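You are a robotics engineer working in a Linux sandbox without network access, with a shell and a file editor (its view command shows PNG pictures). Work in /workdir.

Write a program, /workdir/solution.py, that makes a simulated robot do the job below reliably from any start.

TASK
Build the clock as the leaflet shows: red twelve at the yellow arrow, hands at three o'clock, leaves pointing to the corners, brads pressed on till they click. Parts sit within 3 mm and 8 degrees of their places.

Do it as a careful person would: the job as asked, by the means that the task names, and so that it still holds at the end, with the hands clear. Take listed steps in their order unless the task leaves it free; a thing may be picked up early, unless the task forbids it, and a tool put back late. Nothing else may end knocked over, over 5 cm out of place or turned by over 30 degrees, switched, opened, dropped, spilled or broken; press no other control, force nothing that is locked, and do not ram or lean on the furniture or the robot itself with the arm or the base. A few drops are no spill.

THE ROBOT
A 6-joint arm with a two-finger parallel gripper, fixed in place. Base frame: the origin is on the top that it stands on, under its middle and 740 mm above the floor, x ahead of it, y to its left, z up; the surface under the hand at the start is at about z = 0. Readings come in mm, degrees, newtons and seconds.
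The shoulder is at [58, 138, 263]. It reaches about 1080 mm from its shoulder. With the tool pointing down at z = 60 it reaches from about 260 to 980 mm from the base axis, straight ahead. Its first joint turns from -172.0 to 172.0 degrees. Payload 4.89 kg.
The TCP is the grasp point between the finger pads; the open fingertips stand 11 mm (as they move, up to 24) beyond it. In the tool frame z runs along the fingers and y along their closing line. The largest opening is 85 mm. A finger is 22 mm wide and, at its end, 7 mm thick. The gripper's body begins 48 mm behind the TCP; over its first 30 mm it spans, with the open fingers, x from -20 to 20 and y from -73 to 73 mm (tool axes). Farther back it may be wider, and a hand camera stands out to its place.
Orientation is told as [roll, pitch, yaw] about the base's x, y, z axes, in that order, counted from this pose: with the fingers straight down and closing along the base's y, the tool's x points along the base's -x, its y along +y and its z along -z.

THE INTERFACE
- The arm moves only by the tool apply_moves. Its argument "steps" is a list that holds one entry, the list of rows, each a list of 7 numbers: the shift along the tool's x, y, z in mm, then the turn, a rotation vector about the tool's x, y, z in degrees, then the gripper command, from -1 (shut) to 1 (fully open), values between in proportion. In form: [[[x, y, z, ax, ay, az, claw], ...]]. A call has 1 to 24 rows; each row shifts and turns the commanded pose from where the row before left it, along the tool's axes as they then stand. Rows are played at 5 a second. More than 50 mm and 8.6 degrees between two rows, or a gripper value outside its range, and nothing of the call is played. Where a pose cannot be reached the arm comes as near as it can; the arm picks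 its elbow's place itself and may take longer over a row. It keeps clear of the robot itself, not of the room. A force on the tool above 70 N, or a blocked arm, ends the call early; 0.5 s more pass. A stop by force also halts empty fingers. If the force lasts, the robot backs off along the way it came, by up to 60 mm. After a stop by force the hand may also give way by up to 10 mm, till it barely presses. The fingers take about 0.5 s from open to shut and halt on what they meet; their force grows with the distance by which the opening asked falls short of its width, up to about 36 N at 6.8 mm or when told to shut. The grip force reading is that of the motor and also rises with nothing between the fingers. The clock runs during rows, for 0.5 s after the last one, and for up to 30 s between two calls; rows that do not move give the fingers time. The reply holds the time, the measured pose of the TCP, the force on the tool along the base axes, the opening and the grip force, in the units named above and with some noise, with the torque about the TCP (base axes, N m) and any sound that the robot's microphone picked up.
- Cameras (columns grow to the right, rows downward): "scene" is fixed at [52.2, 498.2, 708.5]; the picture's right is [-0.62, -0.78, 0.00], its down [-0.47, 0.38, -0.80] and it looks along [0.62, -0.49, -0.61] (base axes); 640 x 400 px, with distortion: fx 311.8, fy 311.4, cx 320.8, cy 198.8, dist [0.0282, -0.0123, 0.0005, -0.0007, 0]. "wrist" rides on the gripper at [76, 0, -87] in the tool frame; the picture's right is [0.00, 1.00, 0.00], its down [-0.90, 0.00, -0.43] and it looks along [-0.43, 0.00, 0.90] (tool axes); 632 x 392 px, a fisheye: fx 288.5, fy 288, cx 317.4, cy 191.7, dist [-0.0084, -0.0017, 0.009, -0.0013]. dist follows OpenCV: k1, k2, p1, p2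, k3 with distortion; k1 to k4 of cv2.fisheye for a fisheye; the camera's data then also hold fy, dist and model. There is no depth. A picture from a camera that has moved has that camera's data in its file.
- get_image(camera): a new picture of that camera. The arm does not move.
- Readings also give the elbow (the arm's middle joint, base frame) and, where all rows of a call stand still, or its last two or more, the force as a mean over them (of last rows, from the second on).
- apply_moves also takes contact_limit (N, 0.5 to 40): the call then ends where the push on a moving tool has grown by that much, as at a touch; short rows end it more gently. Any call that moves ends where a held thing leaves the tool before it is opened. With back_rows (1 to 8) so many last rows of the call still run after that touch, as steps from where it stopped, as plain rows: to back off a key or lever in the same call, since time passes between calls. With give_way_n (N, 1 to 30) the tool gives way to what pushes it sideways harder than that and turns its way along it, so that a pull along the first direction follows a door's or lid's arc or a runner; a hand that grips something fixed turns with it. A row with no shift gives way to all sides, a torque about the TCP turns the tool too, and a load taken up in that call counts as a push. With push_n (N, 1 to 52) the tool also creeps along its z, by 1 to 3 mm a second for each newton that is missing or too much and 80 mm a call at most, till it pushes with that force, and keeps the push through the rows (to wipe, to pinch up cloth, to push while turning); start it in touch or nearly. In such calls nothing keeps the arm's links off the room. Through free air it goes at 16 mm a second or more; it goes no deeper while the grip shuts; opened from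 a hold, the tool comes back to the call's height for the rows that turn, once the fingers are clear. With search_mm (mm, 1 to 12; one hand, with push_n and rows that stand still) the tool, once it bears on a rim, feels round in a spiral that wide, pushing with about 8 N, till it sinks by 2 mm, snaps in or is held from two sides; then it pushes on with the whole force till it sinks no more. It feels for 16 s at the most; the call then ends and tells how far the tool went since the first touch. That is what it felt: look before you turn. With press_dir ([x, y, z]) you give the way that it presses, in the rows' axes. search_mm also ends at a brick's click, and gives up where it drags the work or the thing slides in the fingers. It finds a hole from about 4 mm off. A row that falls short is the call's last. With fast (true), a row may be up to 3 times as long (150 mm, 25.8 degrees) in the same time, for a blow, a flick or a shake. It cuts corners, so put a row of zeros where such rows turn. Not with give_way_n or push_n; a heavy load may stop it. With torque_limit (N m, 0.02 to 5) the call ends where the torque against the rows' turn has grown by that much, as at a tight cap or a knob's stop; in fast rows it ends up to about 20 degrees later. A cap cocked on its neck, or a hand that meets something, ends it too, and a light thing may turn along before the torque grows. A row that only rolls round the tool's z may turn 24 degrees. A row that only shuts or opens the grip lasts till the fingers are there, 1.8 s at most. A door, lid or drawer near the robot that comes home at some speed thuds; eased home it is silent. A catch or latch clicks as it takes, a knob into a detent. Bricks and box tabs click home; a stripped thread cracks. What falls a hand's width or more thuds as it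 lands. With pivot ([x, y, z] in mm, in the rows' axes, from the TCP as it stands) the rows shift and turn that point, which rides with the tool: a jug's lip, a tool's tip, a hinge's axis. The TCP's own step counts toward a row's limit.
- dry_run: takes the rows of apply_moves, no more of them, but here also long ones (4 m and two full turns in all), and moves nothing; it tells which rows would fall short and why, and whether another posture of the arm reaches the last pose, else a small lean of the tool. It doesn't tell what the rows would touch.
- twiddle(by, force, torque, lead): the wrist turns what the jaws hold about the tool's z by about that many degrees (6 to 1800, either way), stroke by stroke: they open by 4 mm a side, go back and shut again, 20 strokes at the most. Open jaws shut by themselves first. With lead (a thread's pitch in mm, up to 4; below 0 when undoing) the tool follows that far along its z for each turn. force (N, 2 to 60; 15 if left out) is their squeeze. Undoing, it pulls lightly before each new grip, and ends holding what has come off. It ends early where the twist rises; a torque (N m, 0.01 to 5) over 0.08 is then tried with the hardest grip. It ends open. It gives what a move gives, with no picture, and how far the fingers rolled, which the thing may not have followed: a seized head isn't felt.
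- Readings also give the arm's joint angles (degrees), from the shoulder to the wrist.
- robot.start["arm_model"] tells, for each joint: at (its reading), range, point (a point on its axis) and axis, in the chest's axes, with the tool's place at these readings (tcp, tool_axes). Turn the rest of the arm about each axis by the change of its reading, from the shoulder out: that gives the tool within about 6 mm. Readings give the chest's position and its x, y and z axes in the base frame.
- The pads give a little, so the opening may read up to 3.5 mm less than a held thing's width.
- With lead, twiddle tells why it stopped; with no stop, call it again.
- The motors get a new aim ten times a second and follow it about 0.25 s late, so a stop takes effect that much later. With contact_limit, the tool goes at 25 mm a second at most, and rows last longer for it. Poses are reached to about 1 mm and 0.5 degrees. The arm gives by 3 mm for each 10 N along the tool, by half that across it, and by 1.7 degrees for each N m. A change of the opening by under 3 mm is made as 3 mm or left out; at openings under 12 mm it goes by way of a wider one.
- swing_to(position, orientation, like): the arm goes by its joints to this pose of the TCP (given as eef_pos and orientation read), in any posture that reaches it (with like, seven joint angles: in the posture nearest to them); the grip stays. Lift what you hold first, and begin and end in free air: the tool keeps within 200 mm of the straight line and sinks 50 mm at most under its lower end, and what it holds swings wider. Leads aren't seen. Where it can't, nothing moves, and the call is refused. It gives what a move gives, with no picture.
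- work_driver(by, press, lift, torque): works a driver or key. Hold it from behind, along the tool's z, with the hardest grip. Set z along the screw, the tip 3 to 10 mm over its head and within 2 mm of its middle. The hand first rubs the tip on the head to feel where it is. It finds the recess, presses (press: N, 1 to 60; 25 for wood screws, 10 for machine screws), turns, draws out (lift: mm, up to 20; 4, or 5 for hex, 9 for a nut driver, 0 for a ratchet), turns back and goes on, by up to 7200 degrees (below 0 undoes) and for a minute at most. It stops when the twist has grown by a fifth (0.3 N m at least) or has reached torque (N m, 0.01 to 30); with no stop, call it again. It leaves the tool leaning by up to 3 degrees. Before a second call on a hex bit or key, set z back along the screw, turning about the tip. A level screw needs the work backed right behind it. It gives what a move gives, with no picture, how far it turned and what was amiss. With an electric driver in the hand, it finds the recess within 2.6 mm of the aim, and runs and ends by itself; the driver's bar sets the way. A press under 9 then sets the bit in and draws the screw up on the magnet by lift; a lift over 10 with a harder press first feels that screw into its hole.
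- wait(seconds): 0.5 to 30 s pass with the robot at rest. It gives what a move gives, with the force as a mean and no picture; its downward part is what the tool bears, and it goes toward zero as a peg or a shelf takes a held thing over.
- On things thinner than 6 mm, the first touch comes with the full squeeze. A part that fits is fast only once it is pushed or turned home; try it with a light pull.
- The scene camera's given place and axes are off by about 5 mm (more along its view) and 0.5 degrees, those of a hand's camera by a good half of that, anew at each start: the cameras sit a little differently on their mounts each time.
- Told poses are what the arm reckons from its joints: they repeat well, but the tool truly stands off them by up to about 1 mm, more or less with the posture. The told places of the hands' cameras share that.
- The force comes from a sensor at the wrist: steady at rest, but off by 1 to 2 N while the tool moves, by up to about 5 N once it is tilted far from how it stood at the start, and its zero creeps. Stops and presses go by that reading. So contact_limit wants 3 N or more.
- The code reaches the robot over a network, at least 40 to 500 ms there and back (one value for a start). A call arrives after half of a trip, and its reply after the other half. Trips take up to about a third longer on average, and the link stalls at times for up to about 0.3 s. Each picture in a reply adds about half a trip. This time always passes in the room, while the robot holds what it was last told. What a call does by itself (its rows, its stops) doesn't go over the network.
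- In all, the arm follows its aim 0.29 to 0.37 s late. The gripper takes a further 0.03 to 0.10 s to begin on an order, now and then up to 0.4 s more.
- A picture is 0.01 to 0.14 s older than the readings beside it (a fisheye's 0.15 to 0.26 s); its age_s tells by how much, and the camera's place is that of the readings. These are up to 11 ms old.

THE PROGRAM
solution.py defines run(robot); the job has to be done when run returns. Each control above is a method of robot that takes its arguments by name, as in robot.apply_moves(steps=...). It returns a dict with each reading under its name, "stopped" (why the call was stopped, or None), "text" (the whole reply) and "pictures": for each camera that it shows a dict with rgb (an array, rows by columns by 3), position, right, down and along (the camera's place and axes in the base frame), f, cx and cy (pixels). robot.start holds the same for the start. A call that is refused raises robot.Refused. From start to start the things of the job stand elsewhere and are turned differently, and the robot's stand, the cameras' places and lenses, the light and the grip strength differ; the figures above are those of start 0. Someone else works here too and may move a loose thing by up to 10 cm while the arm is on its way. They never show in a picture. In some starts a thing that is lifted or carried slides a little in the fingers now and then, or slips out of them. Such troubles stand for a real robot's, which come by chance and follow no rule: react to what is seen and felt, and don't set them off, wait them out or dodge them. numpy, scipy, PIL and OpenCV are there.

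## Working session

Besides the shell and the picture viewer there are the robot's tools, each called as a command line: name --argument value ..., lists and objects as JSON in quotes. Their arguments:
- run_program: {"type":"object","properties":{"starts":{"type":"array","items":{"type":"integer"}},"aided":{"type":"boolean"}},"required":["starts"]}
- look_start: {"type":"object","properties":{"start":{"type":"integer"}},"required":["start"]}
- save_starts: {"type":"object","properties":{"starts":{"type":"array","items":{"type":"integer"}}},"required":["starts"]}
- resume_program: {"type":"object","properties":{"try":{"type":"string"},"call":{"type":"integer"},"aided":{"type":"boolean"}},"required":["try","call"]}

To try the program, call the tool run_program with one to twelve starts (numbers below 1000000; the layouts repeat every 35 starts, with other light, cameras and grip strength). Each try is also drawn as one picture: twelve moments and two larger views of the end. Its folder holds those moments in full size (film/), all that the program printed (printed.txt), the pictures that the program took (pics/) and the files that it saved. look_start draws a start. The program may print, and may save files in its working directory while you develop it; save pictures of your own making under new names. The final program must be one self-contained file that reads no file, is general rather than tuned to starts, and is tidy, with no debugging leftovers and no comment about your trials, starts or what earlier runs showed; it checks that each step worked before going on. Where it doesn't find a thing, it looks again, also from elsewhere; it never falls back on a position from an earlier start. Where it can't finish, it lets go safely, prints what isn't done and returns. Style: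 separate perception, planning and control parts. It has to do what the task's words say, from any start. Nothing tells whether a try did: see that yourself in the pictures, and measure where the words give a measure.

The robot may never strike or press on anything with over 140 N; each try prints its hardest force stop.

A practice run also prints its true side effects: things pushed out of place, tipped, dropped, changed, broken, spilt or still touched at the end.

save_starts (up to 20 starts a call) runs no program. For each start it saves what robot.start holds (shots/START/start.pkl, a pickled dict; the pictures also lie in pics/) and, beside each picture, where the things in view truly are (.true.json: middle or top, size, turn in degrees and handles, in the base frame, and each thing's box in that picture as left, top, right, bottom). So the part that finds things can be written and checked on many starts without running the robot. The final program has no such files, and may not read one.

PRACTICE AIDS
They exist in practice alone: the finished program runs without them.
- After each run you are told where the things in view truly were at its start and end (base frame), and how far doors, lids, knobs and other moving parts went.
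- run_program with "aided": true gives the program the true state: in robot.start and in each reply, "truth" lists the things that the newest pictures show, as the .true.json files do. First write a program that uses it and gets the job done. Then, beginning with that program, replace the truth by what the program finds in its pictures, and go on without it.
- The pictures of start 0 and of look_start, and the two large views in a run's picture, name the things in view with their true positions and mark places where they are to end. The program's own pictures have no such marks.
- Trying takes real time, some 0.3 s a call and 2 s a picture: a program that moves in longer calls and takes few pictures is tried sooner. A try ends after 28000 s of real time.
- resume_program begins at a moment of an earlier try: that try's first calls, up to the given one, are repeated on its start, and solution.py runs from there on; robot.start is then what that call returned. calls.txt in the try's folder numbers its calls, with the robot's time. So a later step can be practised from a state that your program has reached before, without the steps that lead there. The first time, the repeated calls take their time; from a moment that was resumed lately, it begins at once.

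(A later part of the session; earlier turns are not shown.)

```bash
cd /workdir && cat src/d_sight.py
```

```text
# ======================================================================================
# Perception: pictures of the hand camera, and fitting shapes to them.
# ======================================================================================

class Camera:
    """What has been learnt about the hand camera: its true seat and how it renders the mat."""

    def __init__(self):
        self.seat = np.eye(4)
        self.mat_chroma = np.zeros(2, np.float32)


class View:
    """One picture, with the tool's pose and opening when it was taken."""

    def __init__(self, camera, picture, tool, opening):
        axes = np.array([picture["right"], picture["down"], picture["along"]], float).T
        self.told = pose(picture["position"], Rotation.from_matrix(axes).as_matrix())
        self.camera, self.tool, self.opening, self.rgb = camera, tool, opening, picture["rgb"]
        self.focal = np.array([picture["f"], picture["fy"]])
        self.centre = np.array([picture["cx"], picture["cy"]])
        self.distortion = np.array(picture["dist"])
        self.fingers = apply(tool, hand_triangles(opening))

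    @property
    def pose(self):
        return self.told @ self.camera.seat

    @property
    def eye(self):
        return self.pose[:3, 3]

    def lens(self, points):
        """The pixels of points that are given in the camera's axes."""
        radius = np.hypot(points[..., 0], points[..., 1]) + 1e-9
        off_axis = np.arctan2(radius, points[..., 2])
        bent = off_axis * np.polyval([*self.distortion[::-1], 1], off_axis ** 2)
        return points[..., :2] * (bent / radius)[..., None] * self.focal + self.centre

    def project(self, points):
        return self.lens(apply(invert(self.pose), points))

    def in_frame(self, pixels):
        size = np.array(self.rgb.shape[1::-1])
        return (((pixels > 3) & (pixels < size - 4)).all(axis=-1)
                & (np.linalg.norm(pixels - self.centre, axis=-1) < 0.485 * size[0]))

    def shows(self, points):
        points = np.atleast_2d(points)
        return self.in_frame(self.project(points)) & ~hidden_behind(self.fingers, self.eye, points)

    @functools.lru_cache(30)
    def layer(self, name):
        """The picture as "contrast", "chroma", "open" (not covered by the hand) or a colour."""
        make = {"contrast": self._contrast, "chroma": self._chroma, "open": self._open}
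        if name in make:
            return make[name]()
        likeness = self._likeness(*COLOURS[name])
        return np.maximum(likeness, self._glare()) if name in PALE_COLOURS else likeness

    def _contrast(self):
        red, green, blue = np.moveaxis(self.rgb.astype(np.float32), 2, 0)
        return np.dstack([blurred((red + green + blue) / 3, 0.5), blurred(red - green, 0.8),
                          blurred((red + green) / 2 - blue, 0.8)])

    def _chroma(self):
        red, green, blue = np.moveaxis(np.log(blurred(self.rgb.astype(np.float32), 0.8) + 6), 2, 0)
        lightness = (red + green + blue) / 3
        usual = np.percentile(lightness[:len(lightness) * 2 // 3:4, ::4], 60)
        return np.dstack([red - green, green - blue, lightness - usual])

    def _open(self):
        rows, columns = np.indices(self.rgb.shape[:2])
        mask = self.in_frame(np.dstack([columns, rows])).astype(np.float32)
        for part in hand_boxes(self.opening):
            outline = self.project(apply(self.tool, box_points(*part, 8)))
            cv2.fillConvexPoly(mask, cv2.convexHull(outline.round().astype(np.int32)), 0)
        return mask

    def _glare(self):
        """Where the picture is too bright to tell one pale colour from another."""
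        rgb = blurred(self.rgb.astype(np.float32), 0.8)
        return np.clip((rgb.max(axis=2) - 238) / 10, 0, 1) * (np.ptp(rgb, axis=2) < 32)

    def _likeness(self, chroma, along, across, lightness):
        """An overexposed channel counts as that much brighter as suits the colour."""
        layer, (x, y) = self.layer("chroma"), unit(chroma)
        scale = np.float32([(x / along, y / across), (y / along, -x / across)])
        off = (layer[..., :2] - self.camera.mat_chroma - np.float32(chroma)) @ scale
        slack = 0.35 * np.clip((blurred(self.rgb.astype(np.float32), 0.8) - 238) / 10, 0, 1)
        for channel, way in enumerate(np.float32([(1, 0), (-1, 1), (0, -1)]) @ scale):
            off += np.clip(-off @ way / (way @ way), 0, slack[..., channel])[..., None] * way
        inside = np.minimum(layer[..., 2] - lightness[0], lightness[1] - layer[..., 2])
        return np.clip(0.5 + inside / 0.4, 0, 1) / (1 + np.sum(off ** 2, axis=2) ** 3)


def blurred(image, sigma):
    return cv2.GaussianBlur(image, (0, 0), sigma)


def sampled(image, pixels, smooth=cv2.INTER_LINEAR):
    """The image at a 2-d array of pixels."""
    return cv2.remap(image, pixels.astype(np.float32), None, smooth,
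                     borderMode=cv2.BORDER_REPLICATE)


def edge_profiles(shape, colours, view, placed, screens, reach):
    """Looks across each visible edge of a shape, placed in the camera's axes, for a contrast.

    Gives the edge points, their pixels, normals and weights, and for each of them the offsets
    and strengths of the contrasts found, or None if nothing of the shape shows."""
    index, contour = shape.visible_edges(np.linalg.inv(placed)[:3, 3])
    pixels = view.lens(apply(placed, shape.points[index]))
    seen = view.in_frame(pixels) & ~hidden_behind(
        np.concatenate([view.fingers, *screens]), view.eye,
        apply(view.pose @ placed, shape.points[index]))
    if not seen.any():
        return None
    index, contour, pixels = index[seen], contour[seen], pixels[seen]
    points = shape.points[index]
    along, inward = (10 * (view.lens(apply(placed, points + 0.1 * direction[index])) - pixels)
                     for direction in (shape.tangents, shape.inward))
    weights = np.minimum(np.linalg.norm(along, axis=1) * shape.lengths[index] / 3, 1)
    along = unit(along)
    normals = along[:, ::-1] * (1, -1)
    normals *= np.where(np.sum(normals * inward, axis=1) > 0, -1, 1)[:, None]
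    offsets = np.arange(-np.ceil(reach) - 2, np.ceil(reach) + 2.1, 0.5)
    lines = pixels[:, None] + offsets[:, None] * normals[:, None]
    profile = sum(sampled(view.layer("contrast"), lines + k * along[:, None], cv2.INTER_CUBIC)
                  for k in (-1, 0, 1)) / 3
    slope = np.linalg.norm(profile[:, 4:-2] - profile[:, 2:-4], axis=2)
    before, here, after = slope[:, :-2], slope[:, 1:-1], slope[:, 2:]
    peak = (here > before) & (here >= after)
    exact = offsets[4:-4] + 0.25 * peak * (before - after) / np.minimum(before - 2 * here + after, -1e-6)
    faint = 1.6 if "wood" in colours else 3.0    # wood may lie on the wooden table
    strength = peak * (here ** 2 / (here ** 2 + faint ** 2)) ** 2
    for colour in set(colours):
        own = (np.array(colours) == colour)[shape.piece[index]]
        if own.any():
            likeness = sampled(view.layer(colour), lines[own])
            inside, outside = likeness[:, :-8], likeness[:, 8:] * (colour != "wood")
            strength[own] *= np.where(contour[own, None], (0.15 + 0.85 * inside) * (1 - 0.6 * outside),
                                      0.1 + 0.6 * np.maximum(inside, outside))
    return points, pixels, normals, weights, exact, strength


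def align(shape, views, place, freedom, widths, colours=(), screens=()):
    """Fits a shape's edges to the pictures; gives the best parameters and a score up to 1.

    place(parameters, view) is the shape's pose in the camera's axes, freedom tells how far
    each parameter may be from zero, and widths (mm) how far from each edge to look, by rounds."""
    freedom = np.asarray(freedom, float)
    free, values, score = np.flatnonzero(freedom), np.zeros(len(freedom)), 0.0
    for width in widths:
        found = []
        for view in views:
            placed = place(values, view)
            spread = np.hypot(0.7, width * view.focal[0] / np.linalg.norm(placed[:3, 3]))
            profiles = edge_profiles(shape, colours, view, placed, screens, 2.5 * spread)
            if profiles is not None:
                points, pixels, normals, weights, offsets, strength = profiles
                moved = [view.lens(apply(place(values + step, view), points)) - pixels
                         for step in 1e-3 * np.eye(len(values))[free]]
                slopes = 1e3 * np.sum(np.array(moved) * normals, axis=2).T
                found.append((slopes / spread, weights, offsets / spread, strength))
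        if not found:
            return values, 0.0
        change = np.zeros(len(free))
        for _ in range(5):
            normal = np.diag(freedom[free] ** -2)
            pull, support = -normal @ values[free], 0.0
            for slopes, weights, offsets, strength in found:
                votes = strength * np.exp(-0.5 * (offsets - (slopes @ change)[:, None]) ** 2)
                total = votes.sum(axis=1)
                trust = weights / (total + 0.2)
                normal = normal + slopes.T @ (slopes * (trust * total)[:, None])
                pull = pull + slopes.T @ (trust * np.sum(votes * offsets, axis=1))
                support += weights @ votes.max(axis=1)
            change = np.linalg.solve(normal, pull)
        values[free] += change
        score = support / (sum(entry[1].sum() for entry in found) + 2)
    return values, score


def refine(kind, views, guess, freedom, reach=2.5, screens=(), frame=None, squash=np.eye(4)):
    """The pose of a part near the guess, and its score.

    freedom (mm and degrees) is along and about the axes of the frame, or else about the base's
    axes through the part's middle. squash is how the jaws deform the part."""
    frame = pose(apply(guess, kind.middle)) if frame is None else frame
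    within = invert(frame) @ guess

    def moved(values):
        return frame @ nudged(np.eye(4), values) @ within

    widths = [w for w in (4, 2.5, 1.6, 1.0, 0.6) if kind.slack < w <= reach] + [kind.slack] * 2
    values, score = align(kind.shape, views,
                          lambda values, view: invert(view.pose) @ squash @ moved(values),
                          freedom, widths, kind.colours, screens)
    placed = moved(values)
    if kind.is_round:
        placed[:3, :3] = turn_onto(guess[:3, 2], placed[:3, 2]) @ guess[:3, :3]
    return placed, score


def stem_end(view, placed):
    """Where the end of a part's stem shows, at the expected distance, and how well it matches."""
    cell, end = 0.2, apply(placed, -STEM * Z)
    sight = unit(end - view.eye)
    right = unit(np.cross(sight, placed[:3, 2]))
    axes, window, anchor = np.array([right, np.cross(sight, right)]), (9, 8), np.array([5, 3.6])
    grid = np.dstack(np.meshgrid(*(np.arange(-half, half + cell / 2, cell) for half in window)))
    rgb = sampled(view.rgb.astype(np.float32), view.project(end + grid @ axes), cv2.INTER_CUBIC)
    green = np.maximum(rgb @ np.float32((-2, 3, -1)), -45)    # brass and grey look alike in this
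    outline = ((apply(placed, stem().reshape(-1, 3)) - end) @ axes.T + anchor) / cell
    template = cv2.fillConvexPoly(np.zeros((37, 51), np.float32),
                                  cv2.convexHull((16 * outline).astype(np.int32)), 1, shift=4)
    _, score, _, at = cv2.minMaxLoc(
        cv2.matchTemplate(green, blurred(template, 2.5), cv2.TM_CCOEFF_NORMED))
    return end + (np.array(at) * cell + anchor - window) @ axes, score


def overlap(kind, views, placed):
    """How well the colours of a part in this pose cover those in the pictures, from 0 to 1."""
    colours = sorted(set(kind.colours) - {"mirror"})
    paint = np.array([1 + (colours + ["mirror"]).index(colour) for colour in kind.colours])[kind.shape.owner]
    triangles = apply(placed, kind.shape.triangles)
    common, either = np.zeros(len(colours)), np.full(len(colours), 30.0)
    for view in views:
        middle = apply(placed, kind.middle)
        half = int(1.35 * kind.radius * view.focal[0] / np.linalg.norm(middle - view.eye))
        corner = view.project(middle).round() - half
        corners = (16 * (view.project(triangles) - corner)).astype(np.int32)
        canvas = np.zeros((2 * half + 1,) * 2, np.uint8)
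        for k in np.argsort(-np.linalg.norm(triangles.mean(axis=1) - view.eye, axis=1)):
            cv2.fillConvexPoly(canvas, corners[k], int(paint[k]), shift=4)
        pixels = corner + np.dstack(np.indices(canvas.shape)[::-1])
        near = ndimage.distance_transform_edt(canvas == 0) < 8 * half / kind.radius
        counted = near * (canvas <= len(colours)) * sampled(view.layer("open"), pixels)
        for k, colour in enumerate(colours):
            drawn, seen = counted * (canvas == k + 1), counted * sampled(view.layer(colour), pixels)
            common[k] += np.minimum(drawn, seen).sum()
            either[k] += np.maximum(drawn, seen).sum()
    weights = np.sqrt(either)
    return weights @ (common / either) / weights.sum()


def edge_field(contrast, sigma):
    """Edge directions as doubled angles, so that the two ways across an edge count alike."""
    dy, dx = np.gradient(contrast, axis=(0, 1))
    xx, yy, xy = (np.sum(a * b, axis=2) for a, b in ((dx, dx), (dy, dy), (dx, dy)))
    field = np.dstack([xx - yy, 2 * xy]) / (xx + yy + 3.0 ** 2)[..., None]
    return blurred(field, sigma) * sigma * 1.2


def fields_at(view, pixels, colours, sigma):
    """Edge directions and the slopes of the colours, two channels each, on a grid of pixels."""
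    fields = [edge_field(sampled(view.layer("contrast"), pixels), sigma)]
    for colour in colours:
        dy, dx = np.gradient(blurred(sampled(view.layer(colour), pixels), 1.3 * sigma))
        fields.append(-3.2 * sigma * np.dstack([dx, dy]))
    return np.dstack(fields) * sampled(view.layer("open"), pixels)[..., None]


def edge_channels(along, inward, contour):
    """What edges that run in these directions give in the channels of fields_at."""
    normals = unit(along[:, 1::-1] * (1, -1))
    normals *= np.where(np.sum(normals * inward[:, :2], axis=1) > 0, -1, 1)[:, None]
    return np.stack([normals[:, 0] ** 2 - normals[:, 1] ** 2, 2 * normals.prod(axis=1),
                     normals[:, 0] * contour, normals[:, 1] * contour])


def outline_templates(kind, rotations, sight, cell, half):
    """For each rotation of the part, a sparse row that weighs the fields round its middle."""
    shape, colours, side = kind.shape, sorted(set(kind.colours)), 2 * half + 1
    outlines = [shape.edges_from(-sight @ rotation) for rotation in rotations]
    owner = np.concatenate([np.full(len(index), k) for k, (index, _) in enumerate(outlines)])
    index, contour = (np.concatenate(column) for column in zip(*outlines))
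    turned = (turn_onto(Z, sight).T @ rotations)[owner]
    points, along, inward = (np.einsum("nij,nj->ni", turned, v[index]) for v in (
        shape.points - kind.middle, shape.tangents, shape.inward))
    depth = np.linalg.norm(sight)
    spots = np.clip((points[:, :2] * depth / (depth + points[:, 2:]) / cell).round() + half,
                    0, side - 1).astype(int)
    weights = np.linalg.norm(along[:, :2], axis=1) * shape.lengths[index] * np.where(contour, 1, 0.5)
    weights /= np.bincount(owner, weights)[owner]
    own = 2 + 2 * np.array([colours.index(c) for c in kind.colours])[shape.piece[index]]
    channels = np.stack([0 * own, 0 * own + 1, own, own + 1])
    values = weights * edge_channels(along, inward, contour)
    columns = (channels * side + spots[:, 1]) * side + spots[:, 0]
    return sparse.csr_matrix((values.ravel(), (np.tile(owner, 4), columns.ravel())),
                             (len(rotations), (2 + 2 * len(colours)) * side ** 2), np.float32)


def match_table(kind, view, centre, rotations, reach):
    """How well the part, in each rotation, matches a picture when shifted across the sight.

    Gives the table (rotation, row, column) and the matrix that turns a shift into a cell."""
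    cell, stride = 0.75 * max(1, kind.radius / 40), 2
    sight = centre - view.eye
    across = turn_onto(Z, sight)[:, :2]
    shifts, half = int(reach / cell / stride) + 1, int(1.15 * kind.radius / cell) + 2
    ticks = np.arange(-half - shifts * stride, half + shifts * stride + 1) * cell
    pixels = view.project(centre + np.dstack(np.meshgrid(ticks, ticks)) @ across.T)
    fields = fields_at(view, pixels, sorted(set(kind.colours)), (1.0 + kind.slack) / 0.75)
    windows = np.lib.stride_tricks.sliding_window_view(fields, (2 * half + 1,) * 2, axis=(0, 1))
    templates = sparse.vstack([outline_templates(kind, batch, sight, cell, half)
                               for batch in batches(rotations, 200)])
    used = np.unique(templates.indices)
    templates, spots = templates[:, used], np.unravel_index(used, windows.shape[2:])
    table = [templates @ np.moveaxis(row, 0, -1)[spots] for row in windows[::stride, ::stride]]
    return np.stack(table, axis=1), across / (cell * stride)


def search(kind, views, centre, reach, rotations, floors, count):
    """The likeliest poses of a part within reach of the centre, with its foot between the floors."""
    ticks = np.arange(-reach, reach + 0.1, 1.5)
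    depths = -np.min((kind.corners - kind.middle) @ rotations[:, 2].T, axis=0)
    heights = np.arange(floors[0] + depths.min() - 1, floors[1] + depths.max() + 1.1, 2.0)
    centre = np.array([*centre[:2], heights.mean()])
    level = np.stack(np.meshgrid(ticks, ticks, [0]), axis=-1).reshape(-1, 3)
    offsets = level + (heights - centre[2])[:, None, None] * Z
    lookups = []
    for view in views:
        sight = centre - view.eye
        flat = offsets / (1 + offsets @ sight / (sight @ sight))[..., None]
        widest = np.abs(flat @ turn_onto(Z, sight)[:, :2]).max()
        table, to_cell = match_table(kind, view, centre, rotations, widest)
        cells = (flat @ to_cell).round().astype(int) + table.shape[1] // 2
        lookups.append((table.reshape(len(table), -1), cells @ (1, table.shape[1])))
    scores, places = np.full(len(rotations), -9.0), np.zeros((len(rotations), 3))
    for k, height in enumerate(heights):
        total = sum(table[:, cells[k]] for table, cells in lookups)
        foot = height - depths
        better = (foot > floors[0] - 2) & (foot < floors[1] + 2) & (total.max(axis=1) > scores)
        scores[better] = total.max(axis=1)[better]
        places[better] = centre + offsets[k, total.argmax(axis=1)[better]]
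    poses = []
    for k in np.argsort(-scores):
        T = pose(places[k], rotations[k]) @ pose(-kind.middle)
        if all(misturn(kind, T, other) > 28 for other in poses):
            poses.append(T)
            if len(poses) == count:
                break
    return poses


def misturn(kind, A, B):
    """The angle between two poses of a part, as far as it shows in the part's outline."""
    if kind.is_round:
        return angle(A[:3, 2], B[:3, 2])
    return np.linalg.norm(turn_between(A, B))


def all_rotations(kind):
    """Rotations that cover every way in which the part can lie, the upright ones first."""
    spins = [np.eye(3)] if kind.is_round else [turn(Z, a) for a in range(0, 360, 18)]
    axes = [Z, -Z, *sphere_directions(220 if kind.is_round else 110)]
    return np.array([turn_onto(Z, axis) @ spin for axis in axes for spin in spins])


class Plan:
    """A level grid on which pictures are laid out as seen from above."""

    def __init__(self, centre, reach, cell, height):
        ticks = np.arange(-reach, reach + cell / 2, cell)
        x, y = np.meshgrid(centre[0] + ticks, centre[1] + ticks)
        self.cell, self.points = cell, np.dstack([x, y, np.full_like(x, height)])

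    def fields(self, view, colours, sigma):
        return fields_at(view, view.project(self.points), colours, sigma)

    def mosaic(self, views, colours, sigma):
        covers = sum(sampled(view.layer("open"), view.project(self.points)) for view in views)
        return sum(self.fields(view, colours, sigma) for view in views) / (covers[..., None] + 0.3)

    def template(self, shape, yaws, middle=(0, 0, 0)):
        """A shape's edges from above, averaged over the yaws, in the channels of fields_at."""
        index, contour = shape.visible_edges(middle + 1e4 * Z)
        half = int(np.linalg.norm((shape.points - middle)[:, :2], axis=1).max() / self.cell) + 1
        template = np.zeros((2 * half + 1, 2 * half + 1, 4), np.float32)
        for yaw in yaws:
            points, along, inward = (v[index] @ turn(Z, yaw).T for v in (
                shape.points - middle, shape.tangents, shape.inward))
            weights = np.linalg.norm(along[:, :2], axis=1) * shape.lengths[index]
            column, row = (points[:, :2] / self.cell).round().astype(int).T + half
            np.add.at(template, (row, column),
                      (edge_channels(along, inward, contour) * weights / weights.sum()).T)
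        return template / len(yaws)

    @staticmethod
    def match(fields, template):
        return sum(cv2.filter2D(fields[..., k], -1, template[..., k], borderType=cv2.BORDER_CONSTANT)
                   for k in range(fields.shape[2]))

    def best_places(self, fields, shape, yaws, count):
        """The level poses in which the shape matches the fields best."""
        places = []
        for yaw in yaws:
            _, score, _, (column, row) = cv2.minMaxLoc(self.match(fields, self.template(shape, [yaw])))
            places.append((score, pose(self.points[row, column], turn(Z, yaw))))
        return [T for _, T in sorted(places, key=lambda place: -place[0])[:count]]

    def peaks(self, scores, spacing, least):
        size = int(spacing / self.cell) * 2 + 1
        top = (scores == cv2.dilate(scores, np.ones((size, size), np.uint8))) & (scores > least)
        return scores[top], self.points[top]


def settle(shape, views, guess, freedom, widths, colours=(), screens=()):
    """The pose of a piece of the workplace near the guess, and its score."""
    values, score = align(shape, views, lambda values, view: invert(view.pose) @ nudged(guess, values),
                          freedom, widths, colours, screens)
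    return nudged(guess, values), score
```

```bash
cd /workdir && cat data.py mk.py dev_run.py; echo ------; cat dev_drop2.py; echo -----; cat t_c.py; ls *.py | tr '\n' ' '
```

```text
from lib import *
from crop import save,bright,grid,lab
import pickle,os,time
np.set_printoptions(suppress=True,linewidth=170,precision=2)
RUNS=['007_start5','007_start10','008_start0','008_start28','009_start56','009_start69','009_start46','009_start41','009_start50','009_start64']
def load(r):
    o,M,T,st=pickle.load(open(f'runs/{r}/shots.pkl','rb')); cam=Camera()
    V={}
    for x in o: V.setdefault(x[0],[]).append(View(cam,*x[1:]))
    f=f'runs/{r}/cal.pkl'
    if not os.path.exists(f):
        plq=[t for t in T if t['name'].startswith('clock')][0]
        P0=pose([*plq['centre'][:2],28],turn(Z,plq['yaw']))
        def place(x,v): return invert(v.told@nudged(np.eye(4),x[6:12]))@nudged(P0,x[:6])
        x,sc=align(PLAQUE,V['cal'],place,[5,5,5,.2,.2,2,4,4,4,.5,.5,.5],(5,4,2.5,1.5,1,.5,.3,.3))
        print(r,x.round(2),round(sc,2)); cam.seat=nudged(np.eye(4),x[6:12]); P=nudged(P0,x[:6])
        pts=apply(P,np.array([(a,b,-20) for a in np.linspace(-150,150,20) for b in (-115,115)]))
        ch=np.median(np.concatenate([sampled(v.layer('chroma'),v.project(pts[v.shows(pts)])[None])[0] for v in V['cal']]),0)[:2]
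        pickle.dump((cam.seat,ch,P),open(f,'wb'))
    cam.seat,cam.mat_chroma,P=pickle.load(open(f,'rb'))
    return V,M,T,P
def crop(v,P,w,n=300,draw=(),layer=None):
    P=np.array(P,float); e=v.eye; d=unit(P-e); ex=np.cross(d,Z); ex=unit(ex if np.linalg.norm(ex)>.05 else -v.pose[:3,0]); ey=np.cross(ex,d)
    a=(np.arange(n)+.5)/n*w-w/2; G=P+a[None,:,None]*ex-a[:,None,None]*ey
    src=v.rgb if layer is None else np.dstack([(255*v.layer(l)).astype(np.uint8) for l in (layer*3)[:3]])
    im=bright(cv2.remap(src,v.project(G).astype(np.float32),None,cv2.INTER_CUBIC)).copy()
    for sh,T in draw:
        sh=getattr(sh,'shape',sh) if not isinstance(sh,np.ndarray) else sh
        Q=apply(T,sh.points[sh.visible_edges(apply(invert(T),e))[0]]) if hasattr(sh,'points') else apply(T,sh)
        Q=e+(Q-e)*(((P-e)@d)/((Q-e)@d))[:,None]-P
        for q in Q: cv2.circle(im,(int((q@ex/w+.5)*n*8-4),int((-q@ey/w+.5)*n*8-4)),7,(255,0,255),-1,cv2.LINE_AA,3)
    return im
def kind_of(name):
    return {'cream':RING,'short':HOUR_HAND,'long':MINUTE_HAND,'gold':GOLD_GEAR,'teal':TEAL_GEAR,'orange':ORANGE_GEAR,'white':WHITE_GEAR,'wooden':BOBBIN,'red':RED_FLOWER,'yellow':YELLOW_FLOWER,'blue':BLUE_FLOWER,'green':SPRIG}.get(name.split()[0])
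def scene(r):
    V,M,T,P=load(r); S=Scene(); S.camera=V['cal'][0].camera
    S.plaque,S.mat,S.leaflet,S.racks,pp=pickle.load(open(f'runs/{r}/scene.pkl','rb'))
    KK={k.name:k for k in globals().values() if isinstance(k,Kind)}
    S.parts=[Part(KK[n],p,q) for n,p,q in pp]; return V,M,T,S
def nearest(vs,h,n=3): return sorted([v for v in vs if v.shows(h)[0]],key=lambda v:np.linalg.norm(v.eye-h))[:n]
import json,glob
from dev_state_io import load_scene
def run_data(r,ck=None):
    """scene at checkpoint ck (default last) and views by call number"""
    C,L=pickle.load(open(f'runs/{r}/ck.pkl','rb')); S=load_scene(C[ck or max(C)],Scene()); V={}
    files=sorted(f for f in glob.glob(f'runs/{r}/pics/*_wrist.png') if not f.endswith('/000_wrist.png'))
    files.sort(key=lambda f:int(os.path.basename(f).split('_')[0]))
    class Lazy(dict):
        def __missing__(self,n):
            k=[x[0] for x in L].index(n); f=files[k]; p=json.load(open(f[:-3]+'json')); p['rgb']=cv2.imread(f)[...,::-1].copy()
            self[n]=View(S.camera,p,L[k][1],L[k][2]); return self[n]
    V=Lazy(); V.numbers=[x[0] for x in L]; V.C=C; return S,V
def raw_views(r,S,n=None):
    """views of a run without checkpoints (opening taken as 85)"""
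    C,L=pickle.load(open('runs/046_start21/ck.pkl','rb'))
    fs=sorted(glob.glob(f'runs/{r}/pics/*_wrist.png'),key=lambda f:int(f.split('/')[-1].split('_')[0]))
    def pic(f):
        p=json.load(open(f[:-3]+'json')); p['rgb']=cv2.imread(f)[...,::-1].copy(); return p
    f0=sorted(glob.glob('runs/046_start21/pics/*_wrist.png'),key=lambda f:int(f.split('/')[-1].split('_')[0]))[1]
    mount=invert(L[0][1])@View(S.camera,pic(f0),np.eye(4),85).told
    return [View(S.camera,pic(f),View(S.camera,pic(f),np.eye(4),85).told@invert(mount),85) for f in fs[1:n]]
def raw(r):
    """(call number, picture dict) of each wrist picture of a run without checkpoints"""
    fs=sorted(glob.glob(f'runs/{r}/pics/*_wrist.png'),key=lambda f:int(f.split('/')[-1].split('_')[0]))[1:]
    ns=[int(l.split()[0]) for l in open(f'runs/{r}/calls.txt') if 'get_image' in l]
    return dict(zip(ns,fs))
def pic(f):
    p=json.load(open(f[:-3]+'json')); p['rgb']=cv2.imread(f)[...,::-1].copy(); return p
# mk.py dev_file [run checkpoint [call]]
import sys,subprocess,pickle,base64
files=['dev_hooks.py']
if len(sys.argv)>2:
    C,_=pickle.load(open(f'runs/{sys.argv[2]}/ck.pkl','rb')); n=int(sys.argv[3])
    open('dev_state.py','w').write('STATE=%r\n'%base64.b64encode(pickle.dumps((int(sys.argv[-1]),C[n]))).decode()); files.append('dev_state.py')
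subprocess.run(['./build.sh',*files,sys.argv[1]])
_fill,_audit=Builder.fill,Builder.audit
def fill(self,seat):
    self.arm.play(self.arm.still(1)); checkpoint(seat.name,self.scene,self.arm); return _fill(self,seat)
def audit(self):
    self.arm.play(self.arm.still(1)); checkpoint('audit',self.scene,self.arm); r=_audit(self)
    if r: print('audit',[p.seat.name for p in r])
    return r
Builder.fill,Builder.audit=fill,audit
def run(robot):
    robot,arm,P,S=setup(robot); scout=Scout(arm,P,S); B=Builder(scout)
    try:
        if S.plaque is None: scout.find_workplace()
        B.build(); print('BUILT')
    except Trouble as t: print('FAILED',t)
    finally:
        arm.play(arm.still(1)); checkpoint('end',S,arm)
    B.withdraw()
------
_assemble=Builder.assemble; DROPPED=set()
def assemble(self,hold,seat,transfer):
    if seat.kind is BRAD and seat.name not in DROPPED:
        DROPPED.add(seat.name); S,arm=self.scene,self.arm; rng=np.random.default_rng(len(DROPPED)+int(S.plaque[0,3])); space=map_of(S,hold.part)
        goal=first(t for g in self.grasps.resting_places(hold.part,S.mat,space) for t in self.grasps.deliveries(hold.grasp,hold.width,g,space)).goal.copy()
        if len(DROPPED)%2==0: goal[:3,3]=apply(S.plaque,(rng.choice([-95,95]),rng.uniform(-60,60),0))
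        tool=shifted(goal,rng.uniform(35,60)*Z)@hold.grasp@pose(rotation=turn(Y,rng.choice([-45,-30,30,45])))
        self.scout.travel(tool,space,9); arm.set_opening(40); arm.play(arm.still(4)); arm.set_opening(0); log('DROPPED',arm.tool[:3,3])
        self.check(hold)
    return _assemble(self,hold,seat,transfer)
Builder.assemble=assemble
SEATS_ALL=list(SEATS)
def build(self):
    for seat in self.vacant():
        if seat.kind is BRAD: self.fill(seat)
Builder.build=build
-----
import lib; lib.note=lambda *a:None
from data import *
C,_=pickle.load(open('runs/057_start124/ck.pkl','rb')); ck=[k for k in C if C[k]['name']=='hour hand'][0]
S,V=run_data('057_start124',ck)
G=GraspPlanner(Planner(Kinematics(V.C[ck]['start'])))
for kind in CLOCK_HANDS:
  p=[p for p in S.parts if p.kind is kind][0]; old=p.pose
  for yaw in (0,123,240):
    p.pose=pose((725,247,16.7),turn(Z,yaw)@turn(Y,180)); sp=map_of(S,p)
    g=first(G.resting_places(p,S.mat,sp))
    grasps,w,c=grasps_of(kind); c=c+tilt_costs(p.pose@grasps); ok=np.isfinite(c); goals,gc=g.aim(grasps[ok]); tl=angle(goals[:,:3,2],Z)
    gaps,ex=G.rate_takes(p.pose@grasps[ok].astype(float),14,sp)
    print(kind.name,ok.sum(),(tl<100).sum(),np.isfinite(ex).sum(),(np.isfinite(ex)&(tl<100)).sum(),'max take tilt',angle((p.pose@grasps[ok])[np.isfinite(ex),:3,2],-Z).max())
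    for t in itertools.islice(G.transfers(p,g,sp),1):
        print('   ',angle((p.pose@t.grasp)[:3,2],-Z),angle((t.goal@t.grasp)[:3,2],-Z),'goal tilt',angle(t.goal[:3,2],Z),'blade z',t.goal[2,1],t.short)
  p.pose=old
cal1.py crop.py data.py dev_collect.py dev_drop.py dev_drop2.py dev_fan.py dev_head.py dev_hooks.py dev_orbit.py dev_run.py dev_state.py dev_state_io.py dev_x.py dev_y.py e1.py e2.py e3.py e4.py e5.py ed.py eng.py final.py geo.py lg.py lib.py lib_old.py mini.py miss.py mk.py sl.py solution.py synth.py t.py t1.py t2.py t3.py t4.py t5.py t6.py t_a.py t_b.py t_c.py t_drop.py t_fl.py t_fl2.py t_fl3.py t_g.py t_h.py t_ly.py t_ly2.py t_ly3.py t_ly4.py t_ly5.py t_mc.py t_o.py t_pl.py t_pl2.py t_plan.py t_r.py t_ring.py t_s.py t_survey.py tl.py 
```

```bash
cd /workdir && cat dev_hooks.py dev_state_io.py; echo ----; cat src/h_space.py | sed -n 1,250p
```

```text
import pickle, base64, time, resource
np.set_printoptions(suppress=True, linewidth=170, precision=2)
class Dev:
    calls=0; views=[]; start=None; verbose=False; truth=None
LOG=open('log.txt','w',buffering=1)
_print=print
def print(*a): _print(*a); _print(*a,file=LOG)
def log(*a): _print(*a,file=LOG)
def note(*a): log('   ',Dev.calls,*[round(float(x),2) if isinstance(x,(float,np.floating)) else tuple(round(float(y),2) if isinstance(y,(float,np.floating)) else y for y in x) if isinstance(x,tuple) else {k:v for k,v in x.items() if k not in BORING} if isinstance(x,dict) else x for x in a])
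BORING=('stopped','text','time_s','eef_pos','orientation','force','ft_torque','opening','finger_force','joint angles','elbow','chest position','chest axes','pictures','truth','mean force','stops so far',"joints allow a turn about the tool's z of")
class Counted:
    def __init__(self, robot):
        self._r=robot; self.start=robot.start; self.Refused=robot.Refused
    def __getattr__(self, name):
        f=getattr(self._r,name)
        def call(**k):
            Dev.calls+=1; r=f(**k)
            if r.get('truth'): Dev.truth=r['truth']['things'] if isinstance(r['truth'],dict) else r['truth']
            if name=='dry_run':
                if 'would fall short' in r: log('   #%d dry'%Dev.calls,r['would fall short'][:110])
            elif name!='get_image':
                extra={a:str(b)[:150] for a,b in r.items() if a not in BORING and 'as much as was asked' not in str(b)}
                if Dev.verbose or extra:
                    log('   #%d'%Dev.calls,{a:b for a,b in k.items() if a not in('steps','press_dir')} or '',r['eef_pos'],'F',r['force'],'op',r['opening'],r['finger_force'],extra or r['stopped'] or '')
            return r
        return call
_picture=Arm.picture
def picture(self,camera):
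    v=_picture(self,camera); Dev.views.append((Dev.calls,v.tool,v.opening)); v.number=Dev.calls; return v
Arm.picture=picture
def dump_scene(S):
    return dict(plaque=S.plaque,mat=S.mat,leaflet=S.leaflet,racks=S.racks,seat=S.camera.seat,chroma=S.camera.mat_chroma,
        parts=[(p.kind.name,p.pose,p.quality,p.seat and p.seat.name) for p in S.parts])
def load_scene(d,S):
    S.plaque,S.mat,S.leaflet,S.racks,S.camera.seat,S.camera.mat_chroma=(d[k] for k in ('plaque','mat','leaflet','racks','seat','chroma'))
    KK={k.name:k for k in KINDS}; SS={s.name:s for s in SEATS}; S.parts=[]
    for n,p,q,s in d['parts']:
        S.parts.append(Part(KK[n],p,q)); S.parts[-1].seat=SS.get(s)
    return S
CKS={}
def checkpoint(name,S,arm):
    CKS[Dev.calls]=dict(dump_scene(S),name=name,claw=arm.claw,start={k:Dev.start[k] for k in ('arm_model','chest position','chest axes')})
    pickle.dump((CKS,Dev.views),open('ck.pkl','wb')); log('== #%d %s t=%.0f cpu=%.0f/%dMB'%(Dev.calls,name,arm.reply['time_s'],time.process_time(),resource.getrusage(0).ru_maxrss>>10))
def setup(robot):
    robot=Counted(robot); arm=Arm(robot); S=Scene(); Dev.start=robot.start
    if 'STATE' in globals():
        Dev.calls,d=pickle.loads(base64.b64decode(STATE)); load_scene(d,S); Dev.start=d['start']; arm.claw=d['claw']
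    return robot,arm,Planner(Kinematics(Dev.start)),S
TN={'dial ring':'cream','hour hand':'short','minute hand':'long','bobbin':'wooden','brad':'silver','leaf sprig':'green'}
def truth(kind,placed,tool=None):
    if not Dev.truth: return ''
    w=kind.name.split(); c=apply(placed,(kind.corners.min(0)+kind.corners.max(0))/2)
    T=[t for t in Dev.truth if t['name'].split()[0]==TN.get(kind.name,w[0])]
    if not T: return 'T:none'
    t=min(T,key=lambda t:np.linalg.norm(t['centre']-c)); d=t['centre']-c
    if tool is not None: d=d@tool[:3,:3]
    return 'T:%s yaw%+.1f tilt %d/%.0f'%(d.round(1),0 if kind.is_round and kind is not RING else wrap(t['yaw']-heading(placed[:3,0])),t['tilt'],angle(placed[:3,2],Z))
from lib import *
def load_scene(d,S):
    S.plaque,S.mat,S.leaflet,S.racks,S.camera.seat,S.camera.mat_chroma=(d[k] for k in ('plaque','mat','leaflet','racks','seat','chroma'))
    KK={k.name:k for k in KINDS}; SS={s.name:s for s in SEATS}; S.parts=[]
    for n,p,q,s in d['parts']:
        S.parts.append(Part(KK[n],p,q)); S.parts[-1].seat=SS.get(s)
    return S
----
# ======================================================================================
# Planning: free space, routes and viewpoints.
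# ======================================================================================

class HeightMap:
    """The workplace as a map of heights, to test tool poses against."""

    ORIGIN, SIZE = np.array([-300.0, -900.0]), (1750, 1550)
    COARSE, STEP = 5, 0.1
    TALL = 2000.0

    def __init__(self):
        self.heights = np.zeros(self.SIZE, np.int16)
        self._widened = {}

    def add(self, triangles):
        """Raises the map to the highest corner of each triangle."""
        corners = (triangles[..., :2] - self.ORIGIN).round().astype(np.int32)
        low = np.clip(corners.min(axis=(0, 1)), 0, None)
        high = np.maximum(corners.max(axis=(0, 1)) + 1, low)
        region = self.heights[low[1]:high[1], low[0]:high[0]]
        if region.size:
            layer, tops = np.zeros_like(region), triangles[..., 2].max(axis=1)
            for k in np.argsort(tops):
                cv2.fillConvexPoly(layer, corners[k] - low, round(tops[k] / self.STEP))
            np.maximum(region, layer, out=region)
        self._widened.clear()

    def at(self, points, margin=0):
        """The greatest height within the margin of each point."""
        cell = 1 if margin < 8 else self.COARSE
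        if margin not in self._widened:
            heights = self.heights
            if cell > 1:
                heights = cv2.dilate(heights, np.ones((cell, cell), np.uint8))
                heights = np.ascontiguousarray(heights[cell // 2::cell, cell // 2::cell])
            size = 2 * round(margin / cell) + 1
            self._widened[margin] = cv2.dilate(
                heights, cv2.getStructuringElement(cv2.MORPH_ELLIPSE, (size, size)))
        heights = self._widened[margin]
        index = ((points[..., :2] - self.ORIGIN + 0.5) / cell).astype(int)
        return self.STEP * heights[np.clip(index[..., 1], 0, heights.shape[0] - 1),
                                   np.clip(index[..., 0], 0, heights.shape[1] - 1)]

    def clearance(self, tools, points, margin):
        """For each tool pose, how high the lowest of these points on the tool stays."""
        clouds = (placed_by(batch, points) for batch in batches(tools, 100))
        return np.concatenate([(cloud[..., 2] - self.at(cloud, margin)).min(axis=1)
                               for cloud in clouds])


def pad_points(opening, gap=0.0):
    """Points on the fingertips, all the way from this opening to one that is a gap wider a side."""
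    half, tip = opening / 2, fingertip(opening)
    pads = both_sides((-11, half, tip - 38), (11, half + 7 + gap, tip))
    points = np.concatenate([box_points(*pad, 3.2) for pad in pads])
    return points[(np.abs(points[:, 0]) > 10.9) | (points[:, 2] > tip - 0.1)]


def hand_points(opening):
    return np.concatenate([box_points(*part, 13) for part in finger_links(opening) + HAND_BODY])


def placed_by(tools, points):
    return points @ tools[:, :3, :3].transpose(0, 2, 1) + tools[:, None, :3, 3]


def nearest_to_segment(points, start, end):
    """For each row, the least distance of its points from its segment."""
    along, points = (end - start)[:, None], points - start[:, None]
    share = np.clip(np.sum(points * along, axis=2) / np.sum(along * along, axis=2), 0, 1)
    return np.linalg.norm(points - share[..., None] * along, axis=2).min(axis=1)


def hand_clear(tools, space, opening):
    return space.clearance(tools, hand_points(opening), 7) > 4


def map_of(scene, but=None, overhangs=True):
    """The heights of the workplace; walls are taken to stand close behind and beside the mat.

    The overhangs are the leaning leaflet and the edge of the robot's stand."""
    space = HeightMap()
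    space.add(stand_triangles(0 if overhangs else 45))
    if scene.mat is not None:
        x, y = MAT_HALF
        space.add(apply(scene.mat, sheet(rectangle(MAT_HALF))))
        for near, far in (((-2000, y + 225), (2000, 2000)), ((-2000, -y), (-x - 200, 2000))):
            space.add(apply(scene.mat, box((*near, 0), (*far, HeightMap.TALL))))
        (width, length), lean = LEAFLET_HALF, np.radians(LEAFLET_LEAN)
        space.add(apply(scene.leaflet, box((-width, 0, 0), (width, 200, 3))))
        half = width + 2 if overhangs else width - 70
        for up in np.arange(0, 2 * length, 8.0):
            top, back = 6 + (up + 8) * np.cos(lean), 2 * length * np.sin(lean) + 30
            space.add(apply(scene.leaflet, box((-half, up * np.sin(lean) - 2, 0), (half, back, top))))
    if scene.plaque is not None:
        space.add(apply(scene.plaque, np.concatenate(PLAQUE_SOLID)))
    for T, half in zip(scene.racks, RACK_HALVES):
        space.add(apply(T, rack_solid(half)))
    for part in scene.parts:
        if part is not but:
            space.add(part.solid)
    return space


class NookMap(HeightMap):
    """A map that also knows of the room under the overhangs, which can't be entered from above."""

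    def __init__(self, scene, but=None):
        self.whole, self.under = map_of(scene, but), map_of(scene, but, overhangs=False)
        self.board = scene.leaflet @ pose(rotation=turn(X, -LEAFLET_LEAN))

    def at(self, points, margin=0):
        headroom = np.where(np.linalg.norm(points[..., :2], axis=-1) < 330,
                            STAND_PLATE[0, 2] - points[..., 2], apply(invert(self.board), points)[..., 1])
        return np.where(headroom > margin + 9, self.under.at(points, margin), self.whole.at(points, margin))


class Planner:
    """Chooses tool poses that the arm reaches without touching anything, and ways to them."""

    LINK_RADIUS = 62
    UNSEEN = 48.0    # how high a part may reach that lies where none is known

    def __init__(self, kinematics):
        self.kinematics = kinematics
        self.barred = []    # poses that the robot has found out of reach

    def is_barred(self, tools):
        near = np.zeros(len(tools), bool)
        for tool in self.barred:
            near |= ((np.linalg.norm((tools - tool)[:, :3, 3], axis=1) < 12)
                     & (np.sum(tools[:, :3, :3] * tool[:3, :3], axis=(1, 2)) > 2.995))
        return near

    def postures(self, tools, space, opening):
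        """For each pose the joints, whether the arm takes it without coming near itself, and
        whether its links and the hand's body stay clear of the workplace."""
        joints, reached = self.kinematics.inverse(tools)
        _, points, axes = self.kinematics.forward(joints)
        hand = placed_by(tools, hand_points(opening))
        wrist = np.stack([tools[:, :3, 3] - length * tools[:, :3, 2]
                          for length in (170, 205, 245, 280)] + [points[:, 4]], axis=1)
        elbow = points[:, 2] + 131 * axes[:, 1]
        for start, end, room in ((points[:, 0], points[:, 1], 143), (points[:, 1], elbow, 135)):
            reached &= nearest_to_segment(hand, start, end) > 90
            reached &= nearest_to_segment(wrist, start, end) > room
        forearm = np.linspace(points[:, 3], points[:, 2], 6, axis=1)
        links = np.concatenate([forearm, wrist[:, [0, 2, 4]]], axis=1)
        room = (links[..., 2] - space.at(links, self.LINK_RADIUS)).min(axis=1)
        return joints, reached, (room > self.LINK_RADIUS) & hand_clear(tools, space, opening)

    def arm_clear(self, tools, space, opening):
        """Which poses are in reach with the hand's body and the arm's links clear."""
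        good = hand_clear(tools, space, opening) & ~self.is_barred(tools)
        if good.any():
            _, reached, clear = self.postures(tools[good], space, opening)
            good[good] = reached & clear
        return good

    def sweep(self, start, goal):
        """Poses from start to goal, turning the way round that the last joint allows."""
        joints = self.kinematics.inverse(np.array([start, goal]))[0]
        swing = joints[1] - joints[0]
        spin = swing[0] - swing[-1]
        spin += wrap(yaw_of(goal) - yaw_of(start) - spin)
        lean = angle(start[:3, 2], goal[:3, 2])
        count = int(max(distance(start, goal) / 36, np.hypot(spin, lean) / 6.5)) + 1
        return np.array([tool_pose(start[:3, 3] + share * (goal[:3, 3] - start[:3, 3]),
                                   yaw_of(start) + share * spin,
                                   start[:3, 2] + share * (goal[:3, 2] - start[:3, 2]))
                         for share in np.linspace(0, 1, count + 1)[1:]])

    def routes(self, start, goal, space, opening, gap, load):
        """Yields free ways between two poses: straight, over the top, or by way of the middle.

        The arm may rise out of a tight spot, and work its way out of a strained posture."""
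        def lifted(T, height):
            return shifted(T, max(0, height - T[2, 3]) * Z)

        def middle(T):
            base = self.kinematics.points[0] * (1, 1, 0)
            position = base + 400 * unit((T[:3, 3] - base) * (1, 1, 0)) + T[2, 3] * Z
            return tool_pose(position, yaw_of(T))

        ways = [[]]
        for heights in ((75, 95, 115, 140), (175, 215, 335)):
            ends = [(lifted(start, height), lifted(goal, height)) for height in heights]
            ways += [[up, down] for up, down in ends]
            for up, down in ends[1:]:
                ways += [[up, middle(up), down], [up, middle(down), down],
                         [up, middle(up), middle(down), down], [middle(up), middle(down)],
                         [middle(up), down], [up, middle(down)]]
        tips = np.vstack([pad_points(opening), load])
        least = min(gap, space.clearance(np.array([start, goal]), tips, 5).min() - 1)
        for stations in ways:
            stations = [start] + stations + [goal]
            way = np.concatenate([self.sweep(a, b) for a, b in zip(stations, stations[1:])])
            fine = np.array([blend(a, b, share) for a, b in zip([start, *way], way)
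                             for share in (0.25, 0.5, 0.75, 1)])
            aside = np.minimum(*(np.linalg.norm((fine - end)[:, :2, 3], axis=1) for end in (start, goal)))
            low = placed_by(fine, tips)[..., 2].min(axis=1) < self.UNSEEN
            if ((space.clearance(fine, tips, 5) < np.where(aside > 15, gap, least))
                    | (low & (aside > 15))).any():
                continue
            poses = np.array([start, *way])
            joints, reached, clear = self.postures(poses, space, opening)
            reached |= ~np.logical_or.accumulate(reached)
            clear |= [np.linalg.norm((T - start)[:2, 3]) + np.linalg.norm(turn_between(T, start)) < 8
                      for T in poses]
            if (reached & clear).all() and np.abs(np.diff(joints, axis=0)).max() < 40:
                yield way

    def viewpoint(self, target, reach, space, opening, gap, now, wish=None, unlike=()):
        """A tool pose from which the hand camera sees the target from about that far.

        wish is the line of sight that is preferred; those in unlike are to be avoided."""
        candidates, costs, sights = [], [], []
        for yaw in np.arange(-180, 180, 15.0):
            forward, left = turn(Z, yaw) @ X, turn(Z, yaw) @ Y
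            for pitch, roll in ((0, 0), (12, 0), (25, 0), (40, 0), (-14, 0), (-28, 0), (-42, 0),
                                (0, 20), (0, -20), (-20, 20), (-20, -20), (20, 20), (20, -20)):
                direction = -Z + np.tan(np.radians(pitch)) * forward + np.tan(np.radians(roll)) * left
                T = tool_pose((0, 0, 0), yaw, direction)
                for slant, longer in ((28, 1), (10, 1), (22, 1.25), (0, 1.25), (10, 1.6)):
                    sight = T[:3, :3] @ turn(Y, -slant) @ Z
                    position = target - longer * reach * sight - T[:3, :3] @ CAMERA_PLACE
                    candidates.append(shifted(T, position))
                    sights.append(sight)
                    costs.append(np.hypot(pitch, roll) / 30 + 4 * (longer - 1) + (28 - slant) / 60)
        candidates, costs, sights = np.array(candidates), np.array(costs), np.array(sights)
        costs += np.abs(wrap(yaw_of(candidates) - yaw_of(now))) / 250
        costs += np.clip(angle(sights, -Z) - 45, 0, None) / 8
        if wish is not None:
            costs += angle(sights, wish) / 12
        for other in unlike:
            costs += np.clip(42 - angle(sights, other), 0, None) / 8
        for back in (25, 45, 70):
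            blocker = target - back * sights
            costs += 3 * (space.at(blocker) > blocker[:, 2] + 2)
        order = np.argsort(costs)
        for batch in np.array_split(order, 12):
            batch = batch[space.clearance(candidates[batch], pad_points(opening), 5) > gap]
            yield from candidates[batch[self.arm_clear(candidates[batch], space, opening)]]
```

```bash
cd /workdir && cat src/k_arm.py src/b_hand.py; ls runs/060_start219 runs/058_start115 runs/059_start115; sed -n 275,345p runs/060_start219/calls.txt | cut -c1-150
```

```text
# ======================================================================================
# Control: moving the arm and the jaws.
# ======================================================================================

class Arm:
    """Plays lists of tool poses on the robot and keeps its latest readings."""

    ROWS_PER_CALL = 24
    STEP, TURN = 44.0, 7.6
    GRAIN = np.array([1, 1, 1, 0.5, 0.5, 0.5])    # the arm moves by whole multiples of these

    def __init__(self, robot):
        self.robot = robot
        self.reply, self.clicks = robot.start, 0
        self.claw = float(np.clip(2 * robot.start["opening"] / WIDEST - 1, -1, 1))

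    @property
    def tool(self):
        rotation = Rotation.from_euler("xyz", self.reply["orientation"], degrees=True)
        return pose(self.reply["eef_pos"], rotation.as_matrix() @ TOOL_DOWN)

    @property
    def opening(self):
        return self.reply["opening"]

    @property
    def force(self):
        return np.array(self.reply["force"])

    def holds(self, width):
        """Whether the jaws press on something that is at least this wide."""
        return self.opening > width and self.reply["finger_force"] > 0.8

    @property
    def stopped(self):
        return bool(self.reply["stopped"]) or any("out of reach" in key for key in self.reply)

    @property
    def jolted(self):
        """Whether the robot stopped for a thing that has only stirred in the jaws."""
        return "left the tool" in self.reply["text"] and self.holds(2)

    def row(self, start, goal):
        change = np.hstack([apply(invert(start), goal[:3, 3]), turn_between(start, goal)])
        return (change / self.GRAIN).round() * self.GRAIN

    def subdivided(self, poses, step):
        """The way from the present pose through these, in steps that fit into one row each."""
        way = []
        for start, goal in zip([self.tool, *poses], poses):
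            count = int(max(distance(start, goal) / step,
                            np.linalg.norm(turn_between(start, goal)) / self.TURN)) + 1
            way += [blend(start, goal, k / count) for k in range(1, count + 1)]
        return way

    def rows(self, way):
        rows, last = [], self.tool
        for goal in way:
            row = self.row(last, goal)
            rows.append([*row.tolist(), self.claw])
            last = last @ nudged(np.eye(4), row)
        return rows

    def still(self, count):
        return [[0.0] * 6 + [self.claw]] * count

    def play(self, rows, **options):
        """Plays the rows; False if the robot stopped on the way."""
        for k in range(0, len(rows), self.ROWS_PER_CALL):
            self.reply = self.robot.apply_moves(steps=[rows[k:k + self.ROWS_PER_CALL]], **options)
            self.clicks += any(sound in str(self.reply.get("heard")) for sound in ("snap", "click"))
            if self.stopped:
                return False
        return True

    def can_follow(self, poses):
        """Whether the robot itself finds all of these poses in reach, one after the other."""
        poses = poses[::-(len(poses) // self.ROWS_PER_CALL + 1)][::-1]
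        rows = [[*self.row(a, b).tolist(), self.claw] for a, b in zip([self.tool, *poses], poses)]
        return "would fall short" not in self.robot.dry_run(steps=[rows])

    def move(self, poses, step=STEP, rest=2, **options):
        """Moves through the poses; False if the robot is stopped on the way by more than a jolt."""
        for _ in range(8):
            way = self.subdivided(poses, step)
            if self.play(self.rows(way) + self.still(rest), **options):
                return True
            if not self.jolted:
                break
            gone = np.argmin([distance(self.tool, T) + np.linalg.norm(turn_between(self.tool, T))
                              for T in way])
            poses = way[min(gone + 1, len(way) - 1):]
        return False

    def reach(self, goal, step=STEP, **options):
        """Moves straight to the goal, and then by what is still amiss."""
        for _ in range(3):
            if not self.move([goal], step, 1, **options):
                return False
            if (np.abs(apply(invert(self.tool), goal[:3, 3])) < 0.6).all():
                break
        return True

    def lift(self, height):
        return self.move([shifted(self.tool, height * Z)], 12, 0)

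    def feel_to(self, goal, step=2.5, force=4):
        """Moves slowly to the goal; True if the tool touches something on the way."""
        return not self.move([goal], step, 0, contact_limit=force)

    def press(self, force):
        """Pushes straight down with this force."""
        down = self.tool[:3, :3].T @ -Z
        self.play(self.still(6), push_n=force, press_dir=down.tolist())

    def set_opening(self, opening):
        self.claw = float(np.clip(2 * opening / WIDEST - 1, -1, 1))
        self.play(self.still(4))

    def squeeze(self, openings):
        """Shuts the jaws to one opening after the other, and a step more if they press on nothing.

        False if what they hold keeps stirring or hardly presses back."""
        jolts = 0
        for opening in openings:
            self.set_opening(opening)
            jolts += self.jolted
        if opening > 20 and not self.holds(0):
            self.set_opening(opening - 3)
            jolts += 1
        return jolts < 2 and self.reply["finger_force"] > 1.3

    def picture(self, camera):
        reply = self.robot.get_image(camera="wrist")
        return View(camera, reply["pictures"]["wrist"], self.tool, self.opening)
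# ======================================================================================
# The robot's hand and stand.
# ======================================================================================

WIDEST = 85.0
CAMERA_PLACE = np.array([76.0, 0.0, -87.0])
HAND_BODY = [((-20, -73, -95), (20, 73, -48)), ((-56, -42, -160), (42, 42, -88)),
             ((42, -20, -125), (100, 20, -78))]
STAND_PLATE = np.array([(-112, -218, 70), (150, 152, 101)])


def fingertip(opening):
    """How far the fingertips stand beyond the TCP."""
    return np.interp(opening, [0, 15, 30, 43, 60, 72, 85], [24, 24.2, 23.3, 21.8, 18.8, 15.6, 11])


def both_sides(low, high):
    return [(low, high), ((low[0], -high[1], low[2]), (high[0], -low[1], high[2]))]


def finger_links(opening):
    half, tip = opening / 2, fingertip(opening)
    return (both_sides((-14, half, tip - 58), (14, half + 28, tip - 38))
            + both_sides((-20, half, tip - 75), (20, min(73, half + 48), tip - 52)))


def hand_boxes(opening):
    """What the hand covers in its own camera's picture."""
    half, tip = opening / 2, fingertip(opening)
    return (both_sides((-11.5, half - 0.5, tip - 38), (11.5, half + 9, tip + 0.8))
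            + both_sides((-20, half - 2, -90), (20, half + 42, tip - 33))
            + [((-22, -40, -100), (24, 40, -46))])


def hand_triangles(opening):
    return np.concatenate([box(*part) for part in hand_boxes(opening)])


def stand_triangles(cut_back=0):
    """The plate that the arm stands on, its shoulder and the camera mast."""
    return np.concatenate([box(STAND_PLATE[0] * (1, 1, 0), STAND_PLATE[1] - cut_back * X),
                           lathe([(70, 0), (70, 330), (0, 330)], at=(60, 0, 0)),
                           lathe([(52, 0), (52, 900), (0, 900)], at=(-100, -165, 0))])
runs/058_start115:
calls.txt
ck.pkl
film
film.png
log.txt
pics
printed.txt
solution.py

runs/059_start115:
calls.txt
ck.pkl
film
film.png
log.txt
pics
printed.txt
solution.py

runs/060_start219:
calls.txt
film
film.png
pics
printed.txt
solution.py
275 393.7 s get_image
276 394.1 s dry_run
277 398.8 s apply_moves
278 399.0 s get_image
279 401.1 s dry_run
280 401.3 s dry_run
281 401.5 s dry_run
282 401.8 s dry_run
283 403.8 s apply_moves
284 404.1 s dry_run
285 409.8 s apply_moves
286 413.7 s apply_moves
287 413.9 s get_image
288 416.6 s apply_moves
289 418.4 s apply_moves
290 419.5 s apply_moves
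291 419.8 s dry_run
292 425.5 s apply_moves
293 427.2 s apply_moves
294 429.5 s apply_moves
295 429.8 s dry_run
296 431.3 s apply_moves
297 431.5 s get_image
298 431.9 s dry_run
299 436.6 s apply_moves
300 436.8 s get_image
301 438.9 s dry_run
302 440.6 s apply_moves
303 440.8 s get_image
304 441.3 s dry_run
305 446.9 s apply_moves
306 451.4 s apply_moves
307 451.6 s get_image
308 453.4 s dry_run
309 453.7 s dry_run
310 453.9 s dry_run
311 454.2 s dry_run
312 455.3 s apply_moves
313 457.3 s apply_moves
314 457.6 s dry_run
315 459.2 s apply_moves
316 459.5 s get_image
317 462.1 s apply_moves
318 463.4 s apply_moves
319 464.6 s apply_moves
320 466.5 s apply_moves
321 467.6 s apply_moves
322 467.9 s dry_run
323 473.3 s apply_moves
324 476.0 s apply_moves
325 477.8 s apply_moves
326 479.6 s apply_moves
327 481.7 s apply_moves
328 482.1 s dry_run
329 483.5 s apply_moves
330 483.8 s get_image
331 484.2 s dry_run
332 488.9 s apply_moves
333 489.1 s get_image
334 491.3 s dry_run
335 491.5 s dry_run
336 491.8 s dry_run
337 492.0 s dry_run
338 494.1 s apply_moves
339 494.4 s dry_run
340 498.9 s apply_moves
341 499.1 s get_image
342 501.7 s apply_moves
343 503.6 s apply_moves
344 504.6 s apply_moves
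345 504.9 s dry_run
```

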